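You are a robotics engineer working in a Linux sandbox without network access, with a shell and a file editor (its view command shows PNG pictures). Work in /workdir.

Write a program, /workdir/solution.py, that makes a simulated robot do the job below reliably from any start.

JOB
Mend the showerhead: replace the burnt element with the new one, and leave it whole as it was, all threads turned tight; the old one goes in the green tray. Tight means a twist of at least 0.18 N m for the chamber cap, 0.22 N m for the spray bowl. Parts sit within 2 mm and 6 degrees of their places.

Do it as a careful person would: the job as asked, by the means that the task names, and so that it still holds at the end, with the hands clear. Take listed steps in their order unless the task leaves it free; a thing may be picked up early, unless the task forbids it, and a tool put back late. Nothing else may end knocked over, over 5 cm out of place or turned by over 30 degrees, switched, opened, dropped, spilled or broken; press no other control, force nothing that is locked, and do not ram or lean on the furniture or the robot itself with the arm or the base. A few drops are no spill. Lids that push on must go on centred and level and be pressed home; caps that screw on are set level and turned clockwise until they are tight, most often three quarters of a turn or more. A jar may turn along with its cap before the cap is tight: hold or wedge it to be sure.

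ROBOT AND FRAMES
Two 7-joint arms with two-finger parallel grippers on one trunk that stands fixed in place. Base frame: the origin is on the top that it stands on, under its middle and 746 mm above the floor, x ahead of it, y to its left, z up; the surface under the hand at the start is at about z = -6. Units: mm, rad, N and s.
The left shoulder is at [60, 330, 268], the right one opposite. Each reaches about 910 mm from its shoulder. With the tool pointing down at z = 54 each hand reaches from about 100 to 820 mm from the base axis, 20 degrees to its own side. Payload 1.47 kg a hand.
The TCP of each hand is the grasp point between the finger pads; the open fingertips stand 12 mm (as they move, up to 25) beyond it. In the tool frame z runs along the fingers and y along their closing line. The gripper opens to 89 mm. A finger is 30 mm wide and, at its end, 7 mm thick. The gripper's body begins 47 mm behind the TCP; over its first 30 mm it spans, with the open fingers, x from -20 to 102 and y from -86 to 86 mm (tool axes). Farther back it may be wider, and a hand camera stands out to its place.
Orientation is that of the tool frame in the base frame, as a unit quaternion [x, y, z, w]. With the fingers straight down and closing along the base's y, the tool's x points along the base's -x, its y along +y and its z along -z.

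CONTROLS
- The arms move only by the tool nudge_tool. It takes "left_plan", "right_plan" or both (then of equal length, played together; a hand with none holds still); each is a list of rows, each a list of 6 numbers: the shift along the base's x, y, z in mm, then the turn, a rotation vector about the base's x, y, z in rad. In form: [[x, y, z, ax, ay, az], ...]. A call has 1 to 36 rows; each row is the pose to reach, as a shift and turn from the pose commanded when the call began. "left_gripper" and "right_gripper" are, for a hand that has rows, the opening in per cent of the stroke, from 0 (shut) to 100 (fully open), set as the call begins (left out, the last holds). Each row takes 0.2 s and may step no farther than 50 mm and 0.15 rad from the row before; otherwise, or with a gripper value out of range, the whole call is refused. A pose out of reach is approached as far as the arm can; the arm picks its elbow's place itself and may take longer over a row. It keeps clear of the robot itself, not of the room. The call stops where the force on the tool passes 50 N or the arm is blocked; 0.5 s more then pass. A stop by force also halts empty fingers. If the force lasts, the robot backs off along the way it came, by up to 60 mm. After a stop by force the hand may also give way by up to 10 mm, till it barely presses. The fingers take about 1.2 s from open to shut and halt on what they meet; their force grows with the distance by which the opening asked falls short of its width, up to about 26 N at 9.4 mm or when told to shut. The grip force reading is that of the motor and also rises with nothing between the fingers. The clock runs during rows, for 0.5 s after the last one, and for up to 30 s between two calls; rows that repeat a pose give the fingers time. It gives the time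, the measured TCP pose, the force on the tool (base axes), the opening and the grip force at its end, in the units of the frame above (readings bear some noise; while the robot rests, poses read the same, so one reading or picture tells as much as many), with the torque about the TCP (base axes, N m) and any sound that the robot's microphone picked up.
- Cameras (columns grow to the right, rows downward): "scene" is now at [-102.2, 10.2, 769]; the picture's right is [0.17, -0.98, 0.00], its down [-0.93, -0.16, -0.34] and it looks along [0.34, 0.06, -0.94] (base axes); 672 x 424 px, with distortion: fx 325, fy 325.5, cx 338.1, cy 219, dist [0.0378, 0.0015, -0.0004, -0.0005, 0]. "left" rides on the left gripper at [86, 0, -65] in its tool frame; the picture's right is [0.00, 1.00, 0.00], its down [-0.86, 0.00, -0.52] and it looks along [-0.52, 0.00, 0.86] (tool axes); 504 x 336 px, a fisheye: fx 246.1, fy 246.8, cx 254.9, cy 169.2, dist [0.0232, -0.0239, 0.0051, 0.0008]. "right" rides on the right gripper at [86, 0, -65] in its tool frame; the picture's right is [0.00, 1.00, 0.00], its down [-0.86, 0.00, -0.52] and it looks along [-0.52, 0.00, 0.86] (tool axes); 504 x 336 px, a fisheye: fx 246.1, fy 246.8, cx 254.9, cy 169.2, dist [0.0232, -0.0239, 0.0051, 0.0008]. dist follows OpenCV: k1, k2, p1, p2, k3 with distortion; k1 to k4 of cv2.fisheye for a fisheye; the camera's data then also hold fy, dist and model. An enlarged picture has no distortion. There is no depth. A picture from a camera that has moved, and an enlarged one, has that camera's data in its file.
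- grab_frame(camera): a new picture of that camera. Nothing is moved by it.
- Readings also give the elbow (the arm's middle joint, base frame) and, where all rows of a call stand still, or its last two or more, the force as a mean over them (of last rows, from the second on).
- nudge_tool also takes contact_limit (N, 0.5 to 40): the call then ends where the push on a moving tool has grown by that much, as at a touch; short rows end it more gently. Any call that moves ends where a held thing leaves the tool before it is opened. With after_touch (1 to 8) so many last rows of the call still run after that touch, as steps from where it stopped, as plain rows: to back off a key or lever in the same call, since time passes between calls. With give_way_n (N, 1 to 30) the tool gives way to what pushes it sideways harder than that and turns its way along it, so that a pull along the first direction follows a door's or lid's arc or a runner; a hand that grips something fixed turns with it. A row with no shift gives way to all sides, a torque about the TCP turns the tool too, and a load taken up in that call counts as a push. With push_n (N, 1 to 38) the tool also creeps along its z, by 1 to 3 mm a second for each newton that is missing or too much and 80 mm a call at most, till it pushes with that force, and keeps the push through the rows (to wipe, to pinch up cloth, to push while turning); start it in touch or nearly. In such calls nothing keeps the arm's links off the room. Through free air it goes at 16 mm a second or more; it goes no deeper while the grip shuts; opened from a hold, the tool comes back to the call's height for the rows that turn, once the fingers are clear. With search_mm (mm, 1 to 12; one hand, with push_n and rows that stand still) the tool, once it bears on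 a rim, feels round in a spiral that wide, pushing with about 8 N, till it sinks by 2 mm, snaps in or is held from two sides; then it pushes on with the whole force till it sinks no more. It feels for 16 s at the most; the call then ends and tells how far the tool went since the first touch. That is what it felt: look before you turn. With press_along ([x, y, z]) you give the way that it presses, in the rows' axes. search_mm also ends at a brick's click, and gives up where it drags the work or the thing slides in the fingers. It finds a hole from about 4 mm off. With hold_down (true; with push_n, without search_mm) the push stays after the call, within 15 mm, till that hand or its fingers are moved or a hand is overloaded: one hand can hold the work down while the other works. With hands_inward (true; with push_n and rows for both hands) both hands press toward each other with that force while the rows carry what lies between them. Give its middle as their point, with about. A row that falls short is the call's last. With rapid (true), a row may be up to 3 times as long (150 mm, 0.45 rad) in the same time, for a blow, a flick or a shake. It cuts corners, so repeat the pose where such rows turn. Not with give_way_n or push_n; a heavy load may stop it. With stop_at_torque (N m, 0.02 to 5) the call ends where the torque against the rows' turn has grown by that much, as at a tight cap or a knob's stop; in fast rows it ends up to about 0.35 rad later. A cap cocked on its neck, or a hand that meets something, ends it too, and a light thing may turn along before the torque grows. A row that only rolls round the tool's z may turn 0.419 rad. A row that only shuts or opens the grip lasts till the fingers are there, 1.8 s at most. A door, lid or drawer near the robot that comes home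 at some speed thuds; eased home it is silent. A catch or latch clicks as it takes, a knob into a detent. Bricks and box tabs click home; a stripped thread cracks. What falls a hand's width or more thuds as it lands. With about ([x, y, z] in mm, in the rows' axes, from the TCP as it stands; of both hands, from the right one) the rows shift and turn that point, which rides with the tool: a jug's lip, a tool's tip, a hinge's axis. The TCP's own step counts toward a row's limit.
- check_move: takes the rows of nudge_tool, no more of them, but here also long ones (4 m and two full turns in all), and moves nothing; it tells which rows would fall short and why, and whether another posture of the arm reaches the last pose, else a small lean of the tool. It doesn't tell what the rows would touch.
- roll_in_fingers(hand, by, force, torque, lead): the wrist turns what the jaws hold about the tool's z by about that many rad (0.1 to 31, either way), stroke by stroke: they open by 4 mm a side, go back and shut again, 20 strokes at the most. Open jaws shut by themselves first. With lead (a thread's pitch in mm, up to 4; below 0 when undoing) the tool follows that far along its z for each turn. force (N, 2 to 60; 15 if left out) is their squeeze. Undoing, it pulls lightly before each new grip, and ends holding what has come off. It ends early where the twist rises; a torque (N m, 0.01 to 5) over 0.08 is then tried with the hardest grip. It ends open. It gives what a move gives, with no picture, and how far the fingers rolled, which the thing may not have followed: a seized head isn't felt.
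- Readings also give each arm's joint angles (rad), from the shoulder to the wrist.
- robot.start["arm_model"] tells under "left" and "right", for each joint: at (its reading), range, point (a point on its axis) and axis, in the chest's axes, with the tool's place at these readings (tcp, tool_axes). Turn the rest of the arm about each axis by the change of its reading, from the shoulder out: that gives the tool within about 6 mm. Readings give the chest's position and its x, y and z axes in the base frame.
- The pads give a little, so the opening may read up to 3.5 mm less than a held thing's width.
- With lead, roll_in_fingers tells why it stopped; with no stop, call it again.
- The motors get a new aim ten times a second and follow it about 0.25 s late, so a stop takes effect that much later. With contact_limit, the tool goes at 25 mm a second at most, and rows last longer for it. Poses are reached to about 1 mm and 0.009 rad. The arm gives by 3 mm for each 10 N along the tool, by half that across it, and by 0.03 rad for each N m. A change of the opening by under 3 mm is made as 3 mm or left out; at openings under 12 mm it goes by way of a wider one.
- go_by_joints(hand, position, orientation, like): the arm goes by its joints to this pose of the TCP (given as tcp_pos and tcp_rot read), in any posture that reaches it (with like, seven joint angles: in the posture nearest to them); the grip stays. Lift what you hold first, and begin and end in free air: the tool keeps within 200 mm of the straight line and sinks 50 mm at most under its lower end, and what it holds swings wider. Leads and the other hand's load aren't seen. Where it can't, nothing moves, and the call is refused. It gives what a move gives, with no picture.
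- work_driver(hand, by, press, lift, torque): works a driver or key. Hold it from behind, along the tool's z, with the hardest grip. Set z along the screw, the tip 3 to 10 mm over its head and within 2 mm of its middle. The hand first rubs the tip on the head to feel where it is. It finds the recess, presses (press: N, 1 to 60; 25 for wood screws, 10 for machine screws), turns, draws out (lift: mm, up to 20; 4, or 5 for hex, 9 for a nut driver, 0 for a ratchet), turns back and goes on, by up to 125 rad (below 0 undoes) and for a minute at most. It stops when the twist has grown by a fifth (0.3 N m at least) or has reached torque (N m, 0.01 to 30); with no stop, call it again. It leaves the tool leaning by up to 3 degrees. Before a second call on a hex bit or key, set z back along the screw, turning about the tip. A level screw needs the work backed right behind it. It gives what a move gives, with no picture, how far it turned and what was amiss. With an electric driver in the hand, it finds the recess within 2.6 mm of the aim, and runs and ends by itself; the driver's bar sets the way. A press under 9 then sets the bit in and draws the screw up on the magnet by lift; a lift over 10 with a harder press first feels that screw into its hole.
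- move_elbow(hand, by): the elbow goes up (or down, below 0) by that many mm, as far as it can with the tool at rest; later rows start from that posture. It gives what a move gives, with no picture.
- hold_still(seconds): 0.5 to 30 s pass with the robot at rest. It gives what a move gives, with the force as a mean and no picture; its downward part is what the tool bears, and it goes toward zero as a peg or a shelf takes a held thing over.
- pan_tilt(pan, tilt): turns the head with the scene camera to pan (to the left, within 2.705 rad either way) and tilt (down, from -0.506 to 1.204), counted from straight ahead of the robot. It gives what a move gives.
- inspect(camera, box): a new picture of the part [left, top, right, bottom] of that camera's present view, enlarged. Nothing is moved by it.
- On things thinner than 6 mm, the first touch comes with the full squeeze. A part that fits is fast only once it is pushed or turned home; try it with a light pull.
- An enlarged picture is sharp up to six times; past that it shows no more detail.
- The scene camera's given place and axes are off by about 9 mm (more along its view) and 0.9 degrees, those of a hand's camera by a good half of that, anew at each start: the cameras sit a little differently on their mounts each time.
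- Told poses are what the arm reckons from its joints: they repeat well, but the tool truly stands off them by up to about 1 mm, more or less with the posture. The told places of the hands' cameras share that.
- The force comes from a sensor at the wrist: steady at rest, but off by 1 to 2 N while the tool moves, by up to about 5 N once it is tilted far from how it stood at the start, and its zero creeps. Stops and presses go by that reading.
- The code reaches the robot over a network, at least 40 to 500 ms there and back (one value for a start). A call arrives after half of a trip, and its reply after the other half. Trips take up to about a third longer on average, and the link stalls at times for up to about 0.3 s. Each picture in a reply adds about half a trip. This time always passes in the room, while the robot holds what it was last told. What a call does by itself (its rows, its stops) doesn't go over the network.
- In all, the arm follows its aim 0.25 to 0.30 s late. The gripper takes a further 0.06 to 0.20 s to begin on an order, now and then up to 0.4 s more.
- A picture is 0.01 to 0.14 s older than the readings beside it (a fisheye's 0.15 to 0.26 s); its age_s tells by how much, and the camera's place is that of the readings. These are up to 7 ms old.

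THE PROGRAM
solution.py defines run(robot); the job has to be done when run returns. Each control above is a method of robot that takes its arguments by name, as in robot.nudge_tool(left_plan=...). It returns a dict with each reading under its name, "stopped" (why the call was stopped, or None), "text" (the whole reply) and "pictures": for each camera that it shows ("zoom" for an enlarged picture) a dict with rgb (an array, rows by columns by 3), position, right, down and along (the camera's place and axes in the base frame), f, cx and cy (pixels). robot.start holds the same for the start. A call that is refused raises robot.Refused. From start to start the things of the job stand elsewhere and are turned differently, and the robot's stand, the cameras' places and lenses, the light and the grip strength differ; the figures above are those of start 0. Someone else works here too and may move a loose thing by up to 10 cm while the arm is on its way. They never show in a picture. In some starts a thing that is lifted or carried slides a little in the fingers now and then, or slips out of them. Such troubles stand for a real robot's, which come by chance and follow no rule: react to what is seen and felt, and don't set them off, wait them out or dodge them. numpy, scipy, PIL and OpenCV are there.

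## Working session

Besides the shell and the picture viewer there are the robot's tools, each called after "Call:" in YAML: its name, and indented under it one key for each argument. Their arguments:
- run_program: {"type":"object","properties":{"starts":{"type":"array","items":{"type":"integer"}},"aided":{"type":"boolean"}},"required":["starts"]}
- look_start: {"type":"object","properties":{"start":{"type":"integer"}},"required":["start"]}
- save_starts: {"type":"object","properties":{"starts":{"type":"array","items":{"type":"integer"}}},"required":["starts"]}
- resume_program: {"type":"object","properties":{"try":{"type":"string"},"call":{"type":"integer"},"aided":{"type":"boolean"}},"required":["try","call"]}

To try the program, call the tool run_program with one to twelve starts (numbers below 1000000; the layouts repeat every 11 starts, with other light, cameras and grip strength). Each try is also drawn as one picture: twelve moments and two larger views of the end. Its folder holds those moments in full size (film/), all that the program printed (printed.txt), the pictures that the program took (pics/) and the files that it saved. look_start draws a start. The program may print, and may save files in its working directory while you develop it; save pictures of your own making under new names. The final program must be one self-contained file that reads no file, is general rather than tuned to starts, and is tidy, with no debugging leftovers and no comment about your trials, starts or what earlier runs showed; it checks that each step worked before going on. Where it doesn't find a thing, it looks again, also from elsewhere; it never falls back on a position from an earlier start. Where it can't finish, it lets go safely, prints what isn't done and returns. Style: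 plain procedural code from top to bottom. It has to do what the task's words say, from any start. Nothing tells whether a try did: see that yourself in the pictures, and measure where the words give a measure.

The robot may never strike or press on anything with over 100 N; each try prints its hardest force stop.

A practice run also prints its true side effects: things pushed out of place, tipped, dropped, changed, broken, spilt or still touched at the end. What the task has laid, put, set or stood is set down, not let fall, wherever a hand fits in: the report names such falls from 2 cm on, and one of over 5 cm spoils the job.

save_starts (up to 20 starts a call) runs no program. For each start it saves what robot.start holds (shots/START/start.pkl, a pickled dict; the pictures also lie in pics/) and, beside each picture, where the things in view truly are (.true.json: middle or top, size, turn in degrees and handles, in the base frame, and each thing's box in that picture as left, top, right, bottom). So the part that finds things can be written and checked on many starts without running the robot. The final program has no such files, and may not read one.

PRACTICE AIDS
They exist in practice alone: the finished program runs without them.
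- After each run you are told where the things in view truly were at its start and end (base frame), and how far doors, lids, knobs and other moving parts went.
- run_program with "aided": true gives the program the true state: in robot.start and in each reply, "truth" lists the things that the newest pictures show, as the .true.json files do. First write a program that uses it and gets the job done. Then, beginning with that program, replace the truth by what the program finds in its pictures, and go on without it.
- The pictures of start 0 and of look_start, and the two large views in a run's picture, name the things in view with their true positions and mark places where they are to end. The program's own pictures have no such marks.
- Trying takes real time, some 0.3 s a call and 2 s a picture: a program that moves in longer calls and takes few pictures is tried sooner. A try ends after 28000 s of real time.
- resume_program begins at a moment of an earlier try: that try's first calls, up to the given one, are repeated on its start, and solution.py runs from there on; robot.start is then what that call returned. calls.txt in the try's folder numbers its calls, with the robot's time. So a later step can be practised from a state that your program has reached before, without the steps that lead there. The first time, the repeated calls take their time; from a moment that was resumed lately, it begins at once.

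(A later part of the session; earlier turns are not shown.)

```bash
cd /workdir && cat src/50_motion.py src/60_edges.py
```

```text
# ---------------------------------------------------------------- moving

def require(condition, trouble):
    if not condition:
        raise RuntimeError(trouble)


def take_readings(w, reply):
    for hand in HANDS:
        if f'{hand}_tcp_pos' in reply:
            axes = Rotation.from_quat(reply[f'{hand}_tcp_rot']).as_matrix()
            w.pose[hand] = frame(reply[f'{hand}_tcp_pos'], axes)
            w.posture[hand] = JOINT_SENSE[hand] * reply[f'{hand}_joint angles']
            w.opening[hand] = reply[f'{hand}_gripper_width']
            w.force[hand] = np.array(reply[f'{hand}_force'])
            w.twist[hand] = reply[f'{hand}_wrist_torque'][2]


def command(w, control, **arguments):
    reply = getattr(w.robot, control)(**arguments)
    take_readings(w, reply)
    if 'passed its limit' in str(reply.get('stopped')):
        w.aim = dict(w.pose)
        raise RuntimeError('an arm ran into something unseen')
    return reply


def nudge(w, hand, rows, opening=None, **options):
    """One call of nudge_tool. Keeps track of the pose commanded; tells why the call was stopped, or None."""
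    rows = np.asarray(rows, float)
    options[f'{hand}_plan'] = rows.tolist()
    if opening is not None:
        options[f'{hand}_gripper'] = min(100.0, opening / 0.89)
    stopped = command(w, 'nudge_tool', **options)['stopped']
    w.aim[hand] = stepped(w.aim[hand], rows[-1])
    if stopped or 'push_n' in options or not is_at(w, hand, w.aim[hand]):
        w.aim[hand] = w.pose[hand]
    return stopped


def is_at(w, hand, T, shift=4.0, turn=0.04):
    step = step_between(w.pose[hand], T)
    return np.linalg.norm(step[:3]) < shift and np.linalg.norm(step[3:]) < turn


def play(w, hand, corners, **options):
    """Lead the tool through these poses. True if it got to the last one."""
    poses = []
    for A, B in zip([w.aim[hand]] + corners, corners):
        step = step_between(A, B)
        count = 1 + int(max(np.linalg.norm(step[:3]) / 41, np.linalg.norm(step[3:]) / 0.124))
        poses += [stepped(A, step * (i + 1) / count) for i in range(count)]
    for first in range(0, len(poses), 22):
        batch = poses[first:first + 22]
        stopped = nudge(w, hand, [step_between(w.aim[hand], T) for T in batch], **options)
        if stopped or not is_at(w, hand, batch[-1], 8, 0.025):
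            return False
    return True


def within_reach(w, hand, poses):
    """Whether the robot itself finds that the tool can go through these poses."""
    some = [poses[i] for i in np.linspace(0, len(poses) - 2, min(len(poses) - 1, 35)).round().astype(int)]
    rows = [step_between(w.aim[hand], T).tolist() for T in some + poses[-1:]]
    return 'every row is in reach' in command(w, 'check_move', **{f'{hand}_plan': rows})['text']


def eased(count):
    """Shares of a way, with a gentle start and end, in steps of at most one in so many."""
    count = int(np.ceil(count))
    steps = np.r_[0.5, np.ones(count - 1), 0.5] if count > 1 else np.ones(1)
    return np.cumsum(steps) / steps.sum()


def move_straight(w, hand, T, stride=20.0, **options):
    step = step_between(w.aim[hand], T)
    shares = eased(max(np.linalg.norm(step[:3]) / stride, np.linalg.norm(step[3:]) / 0.11))
    return play(w, hand, [stepped(w.aim[hand], share * step) for share in shares], **options)


def settle(w, hand, T):
    """Go to a pose nearby as exactly as the arm can."""
    for attempt in range(3):
        log(w, '   settle', attempt, step_between(w.pose[hand], T) * [1, 1, 1, 100, 100, 100])  # dbg
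        if (np.abs(step_between(w.pose[hand], T)) < np.repeat([0.65, 0.0075], 3)).all():
            break
        if np.allclose(w.aim[hand], T):
            w.aim[hand] = stepped(T, 0.7 * step_between(T, w.pose[hand]))
        move_straight(w, hand, T)


def set_fingers(w, hand, opening):
    nudge(w, hand, np.zeros((1, 6)), opening)


def weigh(w, hand):
    """The upward force on the tool at rest."""
    nudge(w, hand, np.zeros((3, 6)))
    return w.force[hand][2]


def still_holds(w, hand):
    """Whether the load is yet between the fingers. One that isn't is given up as lost."""
    if hand in w.load and w.opening[hand] < w.load[hand].width - 4:
        print(f'The {w.load[hand].name} slipped out of the {hand} hand.')
        log_slip(w, hand)  # dbg
        w.lost[w.load[hand].name] = load_pose(w, hand)[:2, 3]
        del w.load[hand]
    return hand in w.load


def take_posture(w, hand, posture):
    """Go to a posture by the joints, in hops short enough to keep to the planned way. True if the arm got there."""
    hops, loaded = plan_swing(w, hand, posture), hand in w.load
    if hops is None:
        return False
    for hop, T in zip(hops, tool_poses(hand, hops)):
        try:
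            command(w, 'go_by_joints', hand=hand, position=T[:3, 3].tolist(),
                    orientation=Rotation.from_matrix(T[:3, :3]).as_quat().tolist(),
                    like=(JOINT_SENSE[hand] * hop).tolist())
        except w.robot.Refused:
            return False
        w.aim[hand] = w.pose[hand]
        if still_holds(w, hand) != loaded or not is_at(w, hand, T):
            return False
    return True


def poses_along(hand, corners, stride):
    poses = []
    for a, b in zip(corners, corners[1:]):
        fine = np.linspace(a, b, 21)
        turning = np.hypot(20 * np.abs(wrap(np.diff(bearing_of(hand, fine) + fine[:, 3]))).max(), b[4] - a[4])
        count = max(np.linalg.norm(b[:3] - a[:3]) / stride, turning / 0.12)
        poses += [pose_at(hand, a + share * (b - a)) for share in eased(count)]
    return poses


def follow_route(w, hand, goal, then):
    """Take the hand over and round everything to a station, if it can go on from there to the pose given.
    True if it got there; if it is stopped, it goes back the way it came."""
    loaded = hand in w.load
    for route in islice(plan_routes(w, hand, station_of(hand, w.pose[hand]), goal), 0, 5, 2):
        poses = poses_along(hand, route, 22 if loaded else 35)
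        if within_reach(w, hand, poses + [then]):
            arrived = play(w, hand, poses)
            log(w, 'travel', hand, len(poses), goal, arrived)  # dbg
            if still_holds(w, hand) == loaded and not arrived:
                steps = np.array([step_between(w.pose[hand], T) for T in poses]) * np.repeat([1, 100], 3)
                play(w, hand, poses[np.linalg.norm(steps, axis=1).argmin()::-1])
            return arrived
    log(w, 'NO ROUTE', hand, goal)  # dbg
    return False


def travel(w, hand, station, height=0.0):
    """Take the hand, elbow on top, to some height above a station to which it can go down. True if it got there."""
    goal, below, loaded = above(station, height), pose_at(hand, station), hand in w.load
    here, there = usual_postures(hand, [above(station_of(hand, w.pose[hand]), 15), goal])
    # With the upper arm twisted, or over a long roll, rows would swing the elbow far aside: then go by the joints.
    if abs(w.posture[hand][2]) > 1.5 and joint_room(here) > 0.2:
        take_posture(w, hand, here)
    arrived = abs(there[6] - w.posture[hand][6]) < 2 and follow_route(w, hand, goal, below)
    if arrived and abs(there[6] - w.posture[hand][6]) < 0.7 and abs(w.posture[hand][2]) < 1.9:
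        return True
    if still_holds(w, hand) == loaded and take_posture(w, hand, there):
        log(w, 'swing', hand, loaded, goal)  # dbg
        return not height or within_reach(w, hand, [below])
    return still_holds(w, hand) == loaded and follow_route(w, hand, goal, below)


def rest(w, hand):
    """Take a hand up and out of the way. True if it got there."""
    return (is_at(w, hand, pose_at(hand, REST[hand])) or take_posture(w, hand, usual_postures(hand, REST[hand])[0])
            or travel(w, hand, REST[hand]))


def make_way(w, hands):
    for hand in hands:
        if hand != w.holder and hand not in w.load:
            rest(w, hand)
# ---------------------------------------------------------------- fitting edges to pictures

# An edge is a table of rows: a point, the direction of the edge there, and a radius. The radius is
# zero for a sharp edge; else the row stands for the outline, on one side, of a cylinder round the point.

def ring(radius, height, count, x=0.0, y=0.0):
    turns = rot_z(np.linspace(0, 2 * np.pi, count, endpoint=False))
    return np.c_[radius * turns[..., 0] + (x, y, height), turns[..., 1], np.zeros(count)]


def line(a, b, count, radius=0.0):
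    points = np.linspace(a, b, 2 * count + 1)[1::2]
    return np.c_[points, np.tile(np.r_[unit(np.subtract(b, a)), radius], (count, 1))]


def flanks(radius, low, high, count):
    return np.vstack([line((0, 0, low), (0, 0, high), count, side * radius) for side in (1, -1)])


def oblong(length, width, height, count, corner=1.0):
    x, y, along = length / 2, width / 2, round(count * length / (length + width) / 2)
    return np.vstack([edge for s in (1, -1) for edge in (
        line((corner - x, s * y, height), (x - corner, s * y, height), along),
        line((s * x, corner - y, height), (s * x, y - corner, height), count // 2 - along))])


def placed(T, edges):
    edges = np.vstack(edges)
    return np.c_[apply(T, edges[:, :3]), edges[:, 3:6] @ T[:3, :3].T, edges[:, 6]]


NOZZLES = [ring(1.1, 75, 4, radius * np.sin(a), radius * np.cos(a))
           for radius, count in ((15.4, 10), (25.3, 16), (35.1, 22), (45.0, 28))
           for a in np.linspace(0, 2 * np.pi, count, endpoint=False)]
PRINTED = ([line((0, -200, v), (0, 200, v), 14) for v in (0, 138, 300)]
           + [line((0, u, 10), (0, u, 290), 16) for u in (-210, 210)]
           + [line((0, u, 140), (0, u, 265), 4) for u in (101, 0, -101)]
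           + [line((0, u, 10), (0, u, 135), 4) for u in (101, -50)])
ELEMENT_EDGES = [ring(16.1, 11.8, 24), ring(13.1, 42, 16), flanks(13.3, 18, 40, 3), oblong(22, 12, 62, 20)]
EDGES = {
    'body': [ring(46.1, 55, 56), ring(50.1, 55, 24), ring(54.2, 44, 32), placed(PIPE, [flanks(11, 70, 128, 10)])],
    'bowl': [ring(58.8, 74.2, 48), oblong(60, 12, 89, 24)],
    'cap': [ring(25.7, 43, 32), ring(26.2, 0, 32), flanks(26, 0, 42, 6), ring(2.8, 55.3, 8)],
    'disc': [ring(28.1, 2.8, 40), ring(11.1, 17, 16), ring(5.5, 17, 12)],
    'old element': ELEMENT_EDGES,
    'new element': ELEMENT_EDGES,
    'tray': [oblong(130, 100, 28, 48, 12)],
    'block': [oblong(60, 60, 14, 32, 3)],
    'leaflet': [placed(PAGE, PRINTED)],
}
LYING_ELEMENT_EDGES = (
    [ring(15.7, 9, 20), ring(15.7, 14.1, 20), flanks(15.7, 9.5, 13.5, 2), oblong(21, 11.6, 61.7, 20, 2)]
    + [ring(13.3, z, 11) for z in np.linspace(19, 38.2, 5)]
    + [line((x, y, 46), (x, y, 60), 5) for x, y in product((10.5, -10.5), (5.8, -5.8))]
    + [placed(frame((0, y, 0)), [flanks(1.7, 2, 8, 3)]) for y in (8, -8)])
LYING_EDGES = {
    'bowl': [ring(55, 0, 48), ring(50.5, 0, 32), ring(58.8, 74.2, 48),
             *(flanks(55 + z / 18.5, z - 1, z + 1, 1) for z in range(4, 72, 7))],
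    'cap': [ring(26.2, 0, 32), ring(22.5, 0, 24), ring(25.7, 43, 32), flanks(26, 0, 42, 8), flanks(4.5, 44, 55, 3)],
    'disc': [ring(28.1, 0, 40), ring(5.5, 0, 12)],
    'old element': LYING_ELEMENT_EDGES,
    'new element': LYING_ELEMENT_EDGES,
}

# The least match that is convincing for a thing as it stands and, for a part, as it lies.
LEAST_MATCH = {'body': [0.4], 'tray': [0.5], 'block': [0.7], 'leaflet': [0.5], 'bowl': [0.3, 0.68],
               'cap': [0.35, 0.5], 'disc': [0.35, 0.75], 'old element': [0.5, 0.48], 'new element': [0.5, 0.5]}


def model_of(name, T=np.eye(4)):
    """The edges that a thing may show at a pose like this, its solids, and how well they have to match."""
    edges, least = (LYING_EDGES[name], LEAST_MATCH[name][1]) if lies(T) else (EDGES[name], LEAST_MATCH[name][0])
    return SimpleNamespace(name=name, edges=np.vstack(edges), solids=SOLIDS[name], least_match=least)


def hidden_by(solids, eye, points, skin=0.0):
    """Which of the points lie behind one of the solids, each made thinner by the skin."""
    hidden = np.zeros(len(points), bool)
    for solid in solids:
        start, half = (eye - solid.at[:3, 3]) @ solid.at[:3, :3], solid.half - skin
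        ray = (points - eye) @ solid.at[:3, :3] + 1e-9
        middle, spread = -start / ray, np.abs(half / ray)
        if solid.round:
            length = (ray[:, :2] ** 2).sum(1)
            middle[:, 0] = -(ray[:, :2] @ start[:2]) / length
            square = middle[:, 0] ** 2 + (half[0] ** 2 - start[:2] @ start[:2]) / length
            spread[:, 0] = np.sign(square) * np.sqrt(np.abs(square))
        hidden |= np.maximum((middle - spread).max(1), 0) < np.minimum((middle + spread).min(1), 1)
    return hidden


def project(view, points):
    p = (points - view.pose[:3, 3]) @ view.pose[:3, :3]
    return view.centre + view.f * p[..., :2] / np.maximum(p[..., 2:], 1)


def in_sight(view, points, solids=()):
    pixels = project(view, points)
    inside = ((pixels > 4) & (pixels < np.array(view.image.shape[1::-1]) - 5)).all(-1)
    return inside & ~hidden_by([*view.robot, *solids], view.pose[:3, 3], points)


def sample(image, pixels):
    """Values of an image between its pixels; zero outside."""
    return cv2.remap(image, pixels.astype(np.float32), None, cv2.INTER_LINEAR)


def outline(view, model, T):
    """Points of the model's edges that face the camera, and their normals in the picture; none if seen edge on."""
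    eye, edges = view.pose[:3, 3], placed(T, [model.edges])
    points, along, radius = edges[:, :3], edges[:, 3:6], edges[:, 6:]
    aside = np.cross(along, eye - points)
    lean = radius / np.maximum(np.linalg.norm(aside, axis=1, keepdims=True), np.abs(radius) + 1)
    points = points + radius * (np.sqrt(1 - lean ** 2) * unit(aside) + lean * np.cross(unit(aside), along))
    facing = ~hidden_by([moved(T, solid) for solid in model.solids], eye, points, 1.0)
    facing &= (radius[:, 0] != 0) | (np.linalg.norm(aside, axis=1) > 0.5 * np.linalg.norm(eye - points, axis=1))
    pixels = project(view, points)
    narrow, wide = np.linalg.eigvalsh(np.cov(pixels.T))
    facing &= narrow > 0.04 * wide
    way = unit(project(view, points + along) - pixels)
    return points[facing], (way[:, ::-1] * (1, -1))[facing]


def grain_of(view, blur):
    """At each pixel the cosine and sine of twice the edge's direction, scaled by how distinct it is."""
    gx, gy = (cv2.Sobel(view.image, -1, *order, scale=1 / 8) for order in ((1, 0), (0, 1)))
    tensor = np.dstack([(gx * gx - gy * gy).sum(2), 2 * (gx * gy).sum(2), (gx * gx + gy * gy).sum(2)])
    tensor = cv2.GaussianBlur(tensor, (0, 0), blur)
    return tensor[..., :2] / (tensor[..., 2:] + 2 * np.median(tensor[..., 2]) + 2e-4 / blur)


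def agreement(grain, pixels, normals):
    """For rows of pixels, how well the picture's edges there agree with these normals; at most 1."""
    doubled = np.c_[normals[:, 0] ** 2 - normals[:, 1] ** 2, 2 * normals.prod(1)]
    return np.einsum('rpc,pc->rp', sample(grain, pixels), doubled.astype(np.float32))


def nearest_edges(view, pixels, normals, reach):
    """Where the picture has an edge near each of the pixels, along its normal, and how distinct that is."""
    steps = np.arange(-2 * reach - 1, 2 * reach + 1.1, 0.5)
    profile = sample(view.image, pixels[:, None] + steps[:, None] * normals[:, None])
    slope = np.linalg.norm(profile[:, 2:] - profile[:, :-2], axis=2)
    before, here, after = slope[:, :-2], slope[:, 1:-1], slope[:, 2:]
    distinct = (here > before) * (here >= after) * here ** 2 / (here ** 2 + 0.04 ** 2)
    best = np.arange(len(pixels)), (distinct * np.exp(-0.5 * (steps[2:-2] / reach) ** 2)).argmax(1)
    offset = steps[2:-2] + 0.25 * (after - before) / np.maximum(2 * here - before - after, 1e-6)
    return pixels + np.clip(offset[best], steps[0], steps[-1])[:, None] * normals, distinct[best]


def match(view, model, T, solids=()):
    """How well the model at this pose explains the picture, from 0 to 1. Edges out of sight count little."""
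    points, normals = outline(view, model, T)
    seen = in_sight(view, points, solids)
    if seen.sum() < 0.2 * len(model.edges):
        return 0.0
    pixels, normals = project(view, points[seen]), normals[seen]
    slack = 1 + 0.004 * np.linalg.norm(np.ptp(pixels, axis=0))
    miss = np.linalg.norm(nearest_edges(view, pixels, normals, slack)[0] - pixels, axis=1)
    agreeing = agreement(view.grain, pixels[None], normals)[0] / (1 + (miss / slack) ** 4)
    return agreeing.mean() * min(1, 0.5 + seen.mean())


def fit(view, model, T, play, reach, solids=(), pivot=None):
    """The pose near T at which the model's edges lie on those in the picture, sought within a reach in pixels.
    The play tells how far T may be off along and about its own axes, or those of the pivot."""
    pivot = T if pivot is None else pivot
    on_pivot, x = np.linalg.inv(pivot) @ T, np.zeros(6)
    for reach in np.geomspace(reach, 1.2, 6):
        points, normals = outline(view, model, T)
        seen = in_sight(view, points, solids)
        if seen.sum() < 8:
            break
        found, distinct = nearest_edges(view, project(view, points[seen]), normals[seen], reach)
        points, normals = apply(np.linalg.inv(T), points[seen]), normals[seen]
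        for _ in range(3):
            trials = [pivot @ from_step(play * (x + step)) @ on_pivot for step in np.eye(7, 6) / 100]
            *varied, miss = [((project(view, apply(trial, points)) - found) * normals).sum(1) for trial in trials]
            slopes = 100 * (varied - miss)
            weighted = slopes * distinct / (1 + (2 * miss / reach) ** 2)
            x -= np.linalg.solve(weighted @ slopes.T + np.eye(6), weighted @ miss + x)
        T = pivot @ from_step(play * x) @ on_pivot
    return T


def search(view, model, places, pitch, yaws, attitude=np.eye(4)):
    """The poses, among the places and yaws given, at which the model agrees best with the picture."""
    grain = grain_of(view, max(1, 0.3 * pitch * view.f / np.linalg.norm(places.mean(0) + attitude[:3, 3] - view.pose[:3, 3])))
    tiles = np.unique(places[:, :2] // (20 * pitch), axis=0, return_inverse=True)[1].ravel()
    best = {}
    for tile, yaw in product(np.unique(tiles), yaws):
        near = places[tiles == tile]
        points, normals = outline(view, model, upright(*near.mean(0), yaw) @ attitude)
        if len(points) > 0.3 * len(model.edges):
            scores = agreement(grain, project(view, points + (near - near.mean(0))[:, None]), normals).mean(1)
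            key = tile, yaw // 1.1
            if key not in best or scores.max() > best[key][0]:
                best[key] = scores.max(), upright(*near[scores.argmax()], yaw) @ attitude
    return [T for _, T in sorted(best.values(), key=lambda pair: -pair[0])]


def pose_in(picture):
    return frame(picture['position'], Rotation.from_matrix(
        np.c_[picture['right'], picture['down'], picture['along']]).as_matrix())


def view_from(picture, fix, robot):
    image = cv2.GaussianBlur(np.log(picture['rgb'].astype(np.float32) + 25), (0, 0), 0.8)
    view = SimpleNamespace(pose=pose_in(picture) @ fix, f=picture['f'], centre=np.array([picture['cx'], picture['cy']]),
                           image=image, robot=robot)
    view.grain = grain_of(view, 1.0)
    return view


def robot_solids(w, camera):
    """What of the robot may stand between a camera and the things."""
    solids = TRUNK + ARM_FEET + [moved(upright(*SHOULDER[hand][:2], 0), drum(68, 0, 100)) for hand in HANDS]
    for hand in HANDS:
        centres, radii = present_balls(w, hand)
        balls = list(zip(centres[0], radii))[NEAR_SHOULDER if hand == camera else slice(None)]
        solids = solids + [moved(frame(centre), drum(0.85 * radius, -0.7 * radius, 0.7 * radius))
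                           for centre, radius in balls]
        for side, (thickness, tip) in product((1, -1), ((12, 26), (26, 2))):
            middle = frame((0, side * (w.opening[hand] + thickness - 2) / 2, 0))
            solids = solids + [moved(w.pose[hand] @ middle, brick(32, thickness, -60, tip))]
    return solids
```

```bash
cd /workdir && cat src/70_looking.py
```

```text
# ---------------------------------------------------------------- looking for things

HEAD_TILT = 1.2
LOOKING_DOWN = 0.35
SYMMETRY = {'body': 1, 'leaflet': 1, 'block': 4}
HUES = {'cap': (-0.7, 0, 0.7), 'disc': (0.35, 0, -0.35), 'tray': (-1, 1, 0)}
PRINTED_DISC_AND_CAP = [(0, -150, 198), (0, -54, 208)]
BEHIND_LEAFLET = moved(upright(400, 0, 0), brick(500, 1000, -100, 1200))
LOOKALIKES = [('old element', 'new element', drum(28, 0, 100)), ('new element', 'tray', brick(130, 100, 0, 70)),
              ('bowl', 'leaflet', moved(PAGE, brick(60, 420, 0, 300)))]
CLOSE_BY = 18.0


def note_cameras(w, pictures):
    """Keep where the cameras sit: that of the scene in the base frame, a hand's in its tool frame."""
    for name, picture in pictures.items():
        camera = w.cameras.setdefault(name, SimpleNamespace(fix=np.eye(4), doubt=12.0))
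        camera.mount = np.linalg.inv(w.pose.get(name, np.eye(4))) @ pose_in(picture)
        camera.f, camera.centre = picture['f'], np.array([picture['cx'], picture['cy']])
        camera.size, camera.fisheye = np.array(picture['rgb'].shape[1::-1]), picture.get('model') == 'fisheye'


def is_calibrated(w, hand):
    return w.cameras[hand].doubt < 1


def raw_pixels(w, name, points):
    """About where points lie in a camera's whole picture."""
    camera = w.cameras[name]
    p = apply(np.linalg.inv(w.pose.get(name, np.eye(4)) @ camera.mount @ camera.fix), points)
    angle = np.arctan2(np.linalg.norm(p[:, :2], axis=1), p[:, 2])[:, None]
    return camera.centre + camera.f * unit(p[:, :2]) * (angle if camera.fisheye else np.tan(np.minimum(angle, 1.3)))


def zoom(w, name, points):
    """An enlarged view of the points, as far as the camera has them in its field; None if it has none."""
    camera, pixels = w.cameras[name], raw_pixels(w, name, points)
    rim = np.array([50 * camera.fisheye, 0])
    low, high = np.clip([pixels.min(0) - 6, pixels.max(0) + 6], rim, camera.size - rim)
    if (high - low).min() < 12:
        return None
    half = np.maximum((high - low) / 2, min(0.4 * (high - low).max(), camera.size[1] / 2))
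    half = np.maximum(half, camera.size[0] / 12)
    middle = np.clip((low + high) / 2, half, camera.size - half)
    box = np.r_[middle - half, middle + half].round().astype(int).tolist()
    picture = command(w, 'inspect', camera=name, box=box)['pictures']['zoom']
    return view_from(picture, camera.fix, robot_solids(w, name))


def turn_head(w, point):
    camera = w.cameras['scene']
    if np.abs(raw_pixels(w, 'scene', [point]) / camera.size - 0.5).max() > 0.3:
        x, y, _ = point - camera.mount[:3, 3]
        pan = float(np.clip(np.arctan2(y, x), -2.7, 2.7))
        command(w, 'pan_tilt', pan=pan, tilt=HEAD_TILT)
        note_cameras(w, command(w, 'grab_frame', camera='scene')['pictures'])


def hover(w, hand, point, distance, pitch=LOOKING_DOWN, roll=0.0):
    """Bring a hand's camera to where it sees a point, as nearly as may be in the way asked. True if it is there."""
    make_way(w, [OTHER[hand]])
    mount = w.cameras[hand].mount
    gaze, poses, costs = apply(mount, (0, -0.2 * distance, distance)), [], []
    for turn, *aside in product(np.arange(0, 6.2, 0.39), (0, -0.25, 0.25), (0, -0.25, 0.25), (0, 0.4)):
        axes = rot_z(turn) @ DOWN @ rot_y(pitch)
        poses.append(frame(point - axes @ gaze + distance * np.array(aside), axes))
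        costs.append(20 * np.linalg.norm(aside))
    stations = np.array([station_of(hand, T) for T in poses])
    gaps = arm_gaps(w, hand, usual_postures(hand, stations), w.opening[hand])
    eyes = np.array([(T @ mount)[:3, 3] for T in poses])
    usable = (gaps > 10) & (inside_table(w, eyes[:, :2]) > -200)
    usable &= ~hidden_by(solids_of(w.things, but=w.lost) + TRUNK + ARM_FEET, point, eyes)
    costs = costs + 10 * np.abs(stations[:, 3] - roll) - np.minimum(gaps, 35)
    return any(travel(w, hand, station) for station in stations[usable][np.argsort(costs[usable])][:12:4])


def rest_height(w, name):
    return w.table + (PARTS[name].seat if name in w.mounted else 0)


def is_screwed_on(w, name):
    return name in w.mounted and name in TIGHT_TWIST


def is_astray(w, name, T):
    """Whether a loose part at this pose does anything else than stand on the table."""
    return name in PARTS and name not in w.mounted and (tilt_of(T) > 0.1 or T[2, 3] > w.table + 5)


def attitudes_of(w, name):
    """Poses with the heights and leans in which a thing is looked for. A lost part may lie, lean or perch."""
    if name in w.lost and name in PARTS and name not in w.mounted:
        fell = name not in w.things or is_astray(w, name, w.things[name])
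        attitudes = [upright(0, 0, w.table + height) for height in PERCHES[name] if fell or not height]
        for tilt, height in LEANS[name] + [(way.tilt, 0) for way in WAYS_TO_LIE[name]]:
            axes = rot_y(tilt) @ rot_z(np.pi / 2)
            attitudes.append(frame((0, 0, w.table + height - (surface_points(name) @ axes[2]).min()), axes))
        return attitudes
    if name == 'body' or (name in w.things and is_astray(w, name, w.things[name])):
        return [w.things[name]]
    return [upright(0, 0, rest_height(w, name))]


def all_but(w, name):
    """The solids that may hide a thing. A lost part is not looked for where something else looks like it."""
    solids = solids_of(with_loads(w, HANDS), but=[name, 'tray'] + (w.mounted + ['body']) * (name == 'bowl'))
    return solids + [moved(w.things[place], solid) for part, place, solid in LOOKALIKES
                     if part == name and name in w.lost and place in w.things]


def has_hue(view, name, T):
    """Whether the picture has the thing's colours where it would be."""
    if name == 'leaflet':
        orange, blue = sample(view.image, project(view, apply(T @ PAGE, PRINTED_DISC_AND_CAP))[None])[0]
        return (orange - blue) @ HUES['disc'] > 0.12
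    shape = surface_points(name)
    points = apply(T, 0.6 * shape + 0.4 * shape[:32].mean(0))
    colours = sample(view.image, project(view, points)[None])[0][in_sight(view, points)]
    if name in HUES:
        return (colours @ HUES[name] > 0.12).sum() > 0.4 * len(colours)
    return (colours @ HUES['tray'] > 0.2).sum() < 0.6 * len(colours)


def likeness(view, model, T, solids, share=1.0):
    """How much the picture looks like the thing at this pose; zero if under a share of what is convincing."""
    score = match(view, model, T, solids) * has_hue(view, model.name, T)
    return score * (score > share * model.least_match)


def best_fit(view, name, poses, play, reach, solids=(), pivot=None):
    """Fit a thing from each of the poses. Gives the best result if that is convincing, else None."""
    best, best_score = None, 0
    for T in poses:
        model = model_of(name, T)
        T = fit(view, model, T, play, reach, solids, pivot)
        if name == 'bowl' and not lies(T):
            model.edges = np.vstack([model.edges] + NOZZLES)
            T = fit(view, model, T, play, 3.0, solids, pivot)
        score = likeness(view, model, T, solids) / model.least_match
        if score > best_score:
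            best, best_score = T, score
    log(None, 'best fit', name, best is not None, best_score)  # dbg
    return best


def guesses(view, name, attitude, near, radius, pitch, doubt, solids):
    """Poses round a place, in this attitude but at any yaw, at which a thing seems to be; the likeliest first."""
    model, attitude = model_of(name, attitude), frame((*-middle_of(name, attitude), 0)) @ attitude
    edges = placed(attitude, [model.edges])
    lever = np.linalg.norm(np.cross(np.cross((0, 0, 1), edges[:, :3]), edges[:, 3:6]), axis=1).max()
    period = 2 * np.pi / (SYMMETRY.get(name, 2) if tilt_of(attitude) < 0.1 else 1)
    yaws = [0] if name == 'body' else np.linspace(0, period, 1 + int(period * lever / pitch / 1.5), endpoint=False)
    top = np.r_[near, edges[:, 2].max()]
    layer = pitch * np.linalg.norm(top - view.pose[:3, 3]) / np.abs(surface_points(name)[:, 1]).max()
    steps, count = np.arange(-radius, radius + pitch, pitch), round(1.7 * doubt / layer)
    shifts = np.array(list(product(steps, steps, 0.8 * layer * np.arange(-count, count + 1))))
    if radius > 50 and name in PARTS:
        shifts = shifts[in_sight(view, top + shifts, solids)]
    return search(view, model, np.r_[near, 0] + shifts, pitch, yaws, attitude) if len(shifts) else []


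def with_spins(name, attitudes, count):
    """The attitudes, the tilted ones also spun on the thing's own axis if that changes its looks."""
    spins = np.linspace(0, np.pi, count, endpoint=False)[1:]
    return attitudes + [T @ upright(0, 0, 0, spin) for T, spin in product(attitudes, spins)
                        if tilt_of(T) > 0.1 and ('element' in name or (name == 'bowl' and not lies(T)))]


def is_among(T, attitudes, margin):
    """Whether a pose stands or lies at about the height of one of the attitudes."""
    return any(lies(T) == lies(attitude) and abs(T[2, 3] - attitude[2, 3]) < margin for attitude in attitudes)


def spot(w, camera, name, near, radius, tilt=0.0, attitudes=None):
    """Look for a thing within a radius of a place. Gives its pose, or None."""
    attitudes, shape, near = attitudes or attitudes_of(w, name), surface_points(name), near[:2]
    shapes = np.vstack([apply(T, shape) - (*middle_of(name, T), 0) for T in attitudes])
    size, span = np.abs(shape[:, 1]).max(), np.linalg.norm(shapes[:, :2], axis=1).max()
    field = radius + (span if name in PARTS else min(1.4 * size, span))
    view = zoom(w, camera, np.vstack([ring(field, z, 16, *near)[:, :3] for z in np.sort(shapes[:, 2])[[0, -1]]]))
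    if view is None:
        return None
    doubt, distance = w.cameras[camera].doubt, np.linalg.norm(np.r_[near, attitudes[0][2, 3]] - view.pose[:3, 3])
    astray, close = any(is_astray(w, name, T) for T in attitudes), radius <= CLOSE_BY + doubt
    pitch = max(radius / 25, doubt / 6, astray * size / (30 if close else 12))
    pitch, tilt = np.clip(pitch, max(1.2, size / 50), min(size / 7, 12)), max(tilt, 0.15 * astray)
    play = np.array([10, 10, doubt + 100 * tilt, tilt, tilt, 0.003 if name == 'body' else 0.3])
    doubt = max(doubt, 4 * (astray and close))
    reach, others = max(2.5, pitch * view.f / distance), all_but(w, name)
    poses = [T for attitude in with_spins(name, attitudes, 8 if close else 3)
             for T in guesses(view, name, attitude, near, radius, pitch, doubt, others)[:4 if close else 12]]
    if close:
        return best_fit(view, name, poses, play, reach, others)
    poses = [fit(view, model_of(name, T), T, play, reach, others) for T in poses]
    poses = [T for T in poses if not astray or is_among(T, attitudes, 8 + 2 * doubt)]
    scores = np.array([likeness(view, model_of(name, T), T, others, 0.7) * (1 - 0.12 * lies(T)) for T in poses])
    log(w, 'spot', camera, name, near, radius, np.sort(scores)[::-1][:4])  # dbg
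    for _ in range(3):
        if not scores.any():
            break
        lead = poses[scores.argmax()]
        T = spot(w, camera, name, middle_of(name, lead), CLOSE_BY, tilt, [lead] if astray else None)
        if T is not None and (not astray or is_among(T, attitudes, 8 + 2 * doubt)):
            return T
        scores *= [apart(lead, other) > CLOSE_BY or lies(other) != lies(lead) for other in poses]
    return None


def tiles_round(near, width, radius):
    steps = width * np.arange(-(radius // width), radius // width + 1)
    offsets = sorted(product(steps, steps), key=np.linalg.norm)
    return [near + offset for offset in np.array(offsets) if np.linalg.norm(offset) <= radius]


def free_hands(w, point):
    """The hands that may go and look at a point, the handier one first."""
    return sorted((hand for hand in HANDS if hand != w.holder), key=lambda hand: (
        abs(np.linalg.norm(point[:2] - SHOULDER[hand][:2]) - 420) + 20 * w.cameras[hand].doubt))


def scan(w, camera, name, near, radius):
    """Look round a place; for a lost element a quarter at a time, as it takes fine detail to know one that lies."""
    if name in w.lost and 'element' in name:
        for corner in product((-radius / 2, radius / 2), repeat=2):
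            yield spot(w, camera, name, near + corner, radius / 2)
    else:
        yield spot(w, camera, name, near, radius)


def sightings(w, name, near, radius, hand_near):
    """Poses at which a thing seems to be: seen by a hand that is near, from the head, then from above."""
    if hand_near:
        yield from scan(w, hand_near, name, near, 120)
    tiles = tiles_round(near, 400, radius)
    for some in (tiles[:1], tiles[1:]):
        make_way(w, HANDS)
        for tile in some:
            turn_head(w, np.r_[tile, w.table + 60])
            yield from scan(w, 'scene', name, tile, 210)
        for tile in some:
            for hand in free_hands(w, tile):
                if hover(w, hand, np.r_[tile, w.table + 140], 330):
                    yield from scan(w, hand, name, tile, 210)


def move_showerhead(w, motion):
    for name in w.mounted + ['body']:
        if name in w.things:
            T = motion @ w.things[name]
            w.things[name] = upright(*T[:2, 3], rest_height(w, name), yaw_of(T))


def note_pose(w, name, T):
    """Keep where a thing was seen, turned as little as its symmetry allows from how it was before.
    A part that is screwed on also tells where the body is."""
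    before = w.things.get(name, T)
    spin = yaw_of(np.linalg.inv(before) @ T)
    if not (lies(T) and lies(before)) and not (name in PARTS and PARTS[name].round):
        spin -= wrap(spin, 2 * np.pi / SYMMETRY.get(name, 2))
    T = T @ upright(0, 0, 0, -spin)
    if name == 'body':
        move_showerhead(w, T @ np.linalg.inv(before))
    elif is_screwed_on(w, name):
        move_showerhead(w, frame(T[:3, 3] - before[:3, 3]))
    w.things[name] = T if is_astray(w, name, T) else upright(*T[:2, 3], rest_height(w, name), yaw_of(T))
    w.lost.pop(name, None)
    log_seen(w, name, before, T)  # dbg


def look_closely(w, hand, name):
    """Measure a thing where it is thought to be. False if it isn't there."""
    if name in w.mounted and 'element' in name:
        name = 'body'
    T = spot(w, hand, name, middle_of(name, w.things[name]), CLOSE_BY)
    if T is not None and is_calibrated(w, hand):
        note_pose(w, name, T)
    return T is not None


def seek(w, name, near, radius, hand_near=None):
    """Look for a thing round a place, and make sure of it from close by. True if found."""
    for sighting in sightings(w, name, near, radius, hand_near):
        if sighting is None:
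            continue
        top = np.r_[middle_of(name, sighting), apply(sighting, surface_points(name))[:, 2].max() + 3]
        for hand, roll in product(free_hands(w, top), (0, 1.5)):
            T = spot(w, hand, name, top, 30) if hover(w, hand, top, 240, roll=roll) else None
            if T is not None:
                note_pose(w, name, T)
                return True
    return False


def find(w, name, hand_near=None):
    """Look for a thing that isn't where it was, if need be with both hands."""
    if name not in w.lost:
        w.lost[name] = middle_of(name, w.things[name])
    near = w.lost[name]
    found = seek(w, name, near, 0 if w.holder else 600, hand_near)
    if not found and w.holder:
        release_pipe(w)
        found = seek(w, name, near, 600)
    require(found, f'the {name} is nowhere to be seen')


def measure_load(w, hand):
    """See how the load sits in the fingers. One that isn't about where it should be counts as askew."""
    load, tool = w.load[hand], w.pose[hand]
    T = tool @ load.in_tool
    shape = apply(T, surface_points(load.name))
    view = zoom(w, hand, np.vstack([shape, shape - (0, 0, 14)]))
    slides = [x * tool[:3, 0] - (0, 0, drop) for x, drop in product(range(-5, 6), range(-3, 14))]
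    poses = search(view, model_of(load.name), T[:3, 3] + np.array(slides), 1, [yaw_of(T)])
    play = np.array([3, 0.3, 4, 0.005, 0.04, 0.01])
    seen = best_fit(view, load.name, [T] + poses, play, 4.0, pivot=tool @ frame((0, 0, 18)))
    log_held(w, hand, seen)  # dbg
    load.askew = seen is None
    if not load.askew:
        load.in_tool = np.linalg.inv(tool) @ seen


def fit_camera(w, hand):
    """Find how a hand's camera truly sits, and the table's height, from views of the bowl. True if they agree."""
    camera, views = w.cameras[hand], []
    for way in ((270, 0.2, 0), (190, 0, -2.3), (190, 0.4, -0.9), (190, -0.3, 0.5), (190, 0, 1.9)):
        if hover(w, hand, apply(w.things['bowl'], (0, 0, 92)), *way):
            T = spot(w, hand, 'bowl', w.things['bowl'][:2, 3], 30, tilt=0.03)
            if T is not None:
                told = w.pose[hand] @ camera.mount
                views.append((told, np.linalg.inv(told @ camera.fix) @ T))
                note_pose(w, 'bowl', T)

    def misses(x):
        bowls = [told @ from_step(x[:6]) @ seen for told, seen in views]
        rows = [np.r_[T[:3, 3] - x[6:9], T[:2, 2], wrap(yaw_of(T) - x[9], np.pi)] for T in bowls]
        return np.r_[np.ravel(rows / np.repeat([0.4, 0.004], 3)), x[:6] / np.repeat([5, 0.008], 3),
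                     (x[8] - rest_height(w, 'bowl')) / w.cameras[OTHER[hand]].doubt ** 2]

    if len(views) < 4:
        return False
    result = least_squares(misses, np.r_[np.zeros(6), w.things['bowl'][:3, 3], yaw_of(w.things['bowl'])])
    log(w, 'calibrated', hand, len(views), result.x * np.r_[1, 1, 1, 57, 57, 57, 1, 1, 1, 57], np.abs(result.fun).max())  # dbg
    if np.abs(result.fun).max() > 7:
        return False
    camera.fix, camera.doubt = from_step(result.x[:6]), 0.7
    rise = result.x[8] - rest_height(w, 'bowl')
    w.table, w.things = w.table + rise, {name: raised(T, rise) for name, T in w.things.items()}
    note_pose(w, 'bowl', upright(*result.x[6:]))
    return True


def calibrate(w, hand):
    """Calibrate a hand's camera, if that isn't done yet. True if it is."""
    for _ in range(3):
        if is_calibrated(w, hand) or fit_camera(w, hand):
            return True
        find(w, 'bowl')
    return False


def find_pipe(w, hand):
    """The pose of the body under the bowl, or None if its pipe isn't seen."""
    model = SimpleNamespace(edges=EDGES['body'][-1], solids=[])
    for roll in (0, 1.6, -1.6):
        if hover(w, hand, apply(w.things['bowl'], (0, 0, 95)), 250, roll=roll) and look_closely(w, hand, 'bowl'):
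            place = np.r_[w.things['bowl'][:2, 3], w.table]
            bowl = [moved(frame(place), drum(58, 0, 120))]
            view = zoom(w, hand, place + ring(140, 25, 16)[:, :3])
            poses = search(view, model, place[None], 4, np.radians(range(0, 360, 2)))
            poses = [fit(view, model, T, np.array([0, 0, 0, 0, 0, 0.1]), 4, bowl) for T in poses]
            scores = [match(view, model, T, bowl) for T in poses]
            log(w, 'pipe', np.sort(scores)[::-1])  # dbg
            if max(scores) > model_of('body').least_match:
                return poses[np.argmax(scores)]
    return None


def locate_showerhead(w):
    """Find the closed showerhead and measure its pose from close by."""
    for _ in range(3):
        find(w, 'bowl')
        for hand in free_hands(w, w.things['bowl'][:3, 3]):
            body = find_pipe(w, hand) if calibrate(w, hand) else None
            rest(w, hand)
            if body is not None:
                w.things['body'] = body
                w.things.update({name: seat_of(w, name) for name in w.mounted if name != 'bowl'})
                log_seen(w, 'body', body, body)  # dbg
                return
    raise RuntimeError('the showerhead can not be made out')


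def look_for_leaflet(w, places, radius):
    for place in places:
        turn_head(w, np.r_[place, w.table + 130])
        T = spot(w, 'scene', 'leaflet', place, radius)
        if T is not None:
            note_pose(w, 'leaflet', T)
            w.unknown = [moved(w.things['leaflet'], BEHIND_LEAFLET)]
            return


def correct_scene_camera(w):
    """Shift the scene camera so that it sees the bowl where the hand's camera does."""
    bowl, camera = w.things['bowl'][:3, 3], w.cameras['scene']
    turn_head(w, bowl)
    T = spot(w, 'scene', 'bowl', bowl, 40)
    if T is not None:
        camera.fix, camera.doubt = frame((bowl - T[:3, 3]) @ camera.mount[:3, :3]), 4.0
        if 'leaflet' in w.things:
            look_for_leaflet(w, [w.things['leaflet'][:2, 3]], 40)


def survey(w):
    """Clear the view, and find everything that stands on the table."""
    for hand in HANDS:
        move_straight(w, hand, raised(w.pose[hand], max(0, 400 - w.pose[hand][2, 3])), 40, opening=40)
    w.unknown = [moved(upright(550, 0, 0), brick(600, 1400, 0, 270))]
    for hand in sorted(HANDS, key=lambda hand: -w.pose[hand][1, 3] * SHOULDER[hand][1]):
        rest(w, hand)
    w.unknown = []
    look_for_leaflet(w, [(400, 0), (-400, 0), (0, 600), (0, -600)], 450)
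    w.lost['bowl'] = np.array([200, 50])
    locate_showerhead(w)
    correct_scene_camera(w)
    near = apply(w.things['body'], (-130, 0, 0))[:2]
    for name in ('tray', 'new element'):
        if not seek(w, name, near, 600):
            w.lost[name] = near
            find(w, name)
    seek(w, 'block', w.things['tray'][:2, 3], 400)
    make_way(w, HANDS)


def tray_is_filled(w, hand):
    """Look whether something as big as an element lies on the tray's green floor."""
    hover(w, hand, apply(w.things['tray'], (0, 0, 40)), 220)
    if not look_closely(w, hand, 'tray'):
        return False
    points = apply(w.things['tray'], list(product(range(-52, 53, 2), range(-38, 39, 2), [22])))
    view = zoom(w, hand, points)
    green = sample(view.image, project(view, points)[None])[0][in_sight(view, points)] @ HUES['tray']
    log(w, 'in tray', np.median(green), [4 * (green < k * np.median(green)).sum() for k in (0, 0.15, 0.3)])  # dbg
    return 4 * (green < 0.15 * np.median(green)).sum() > 400
```

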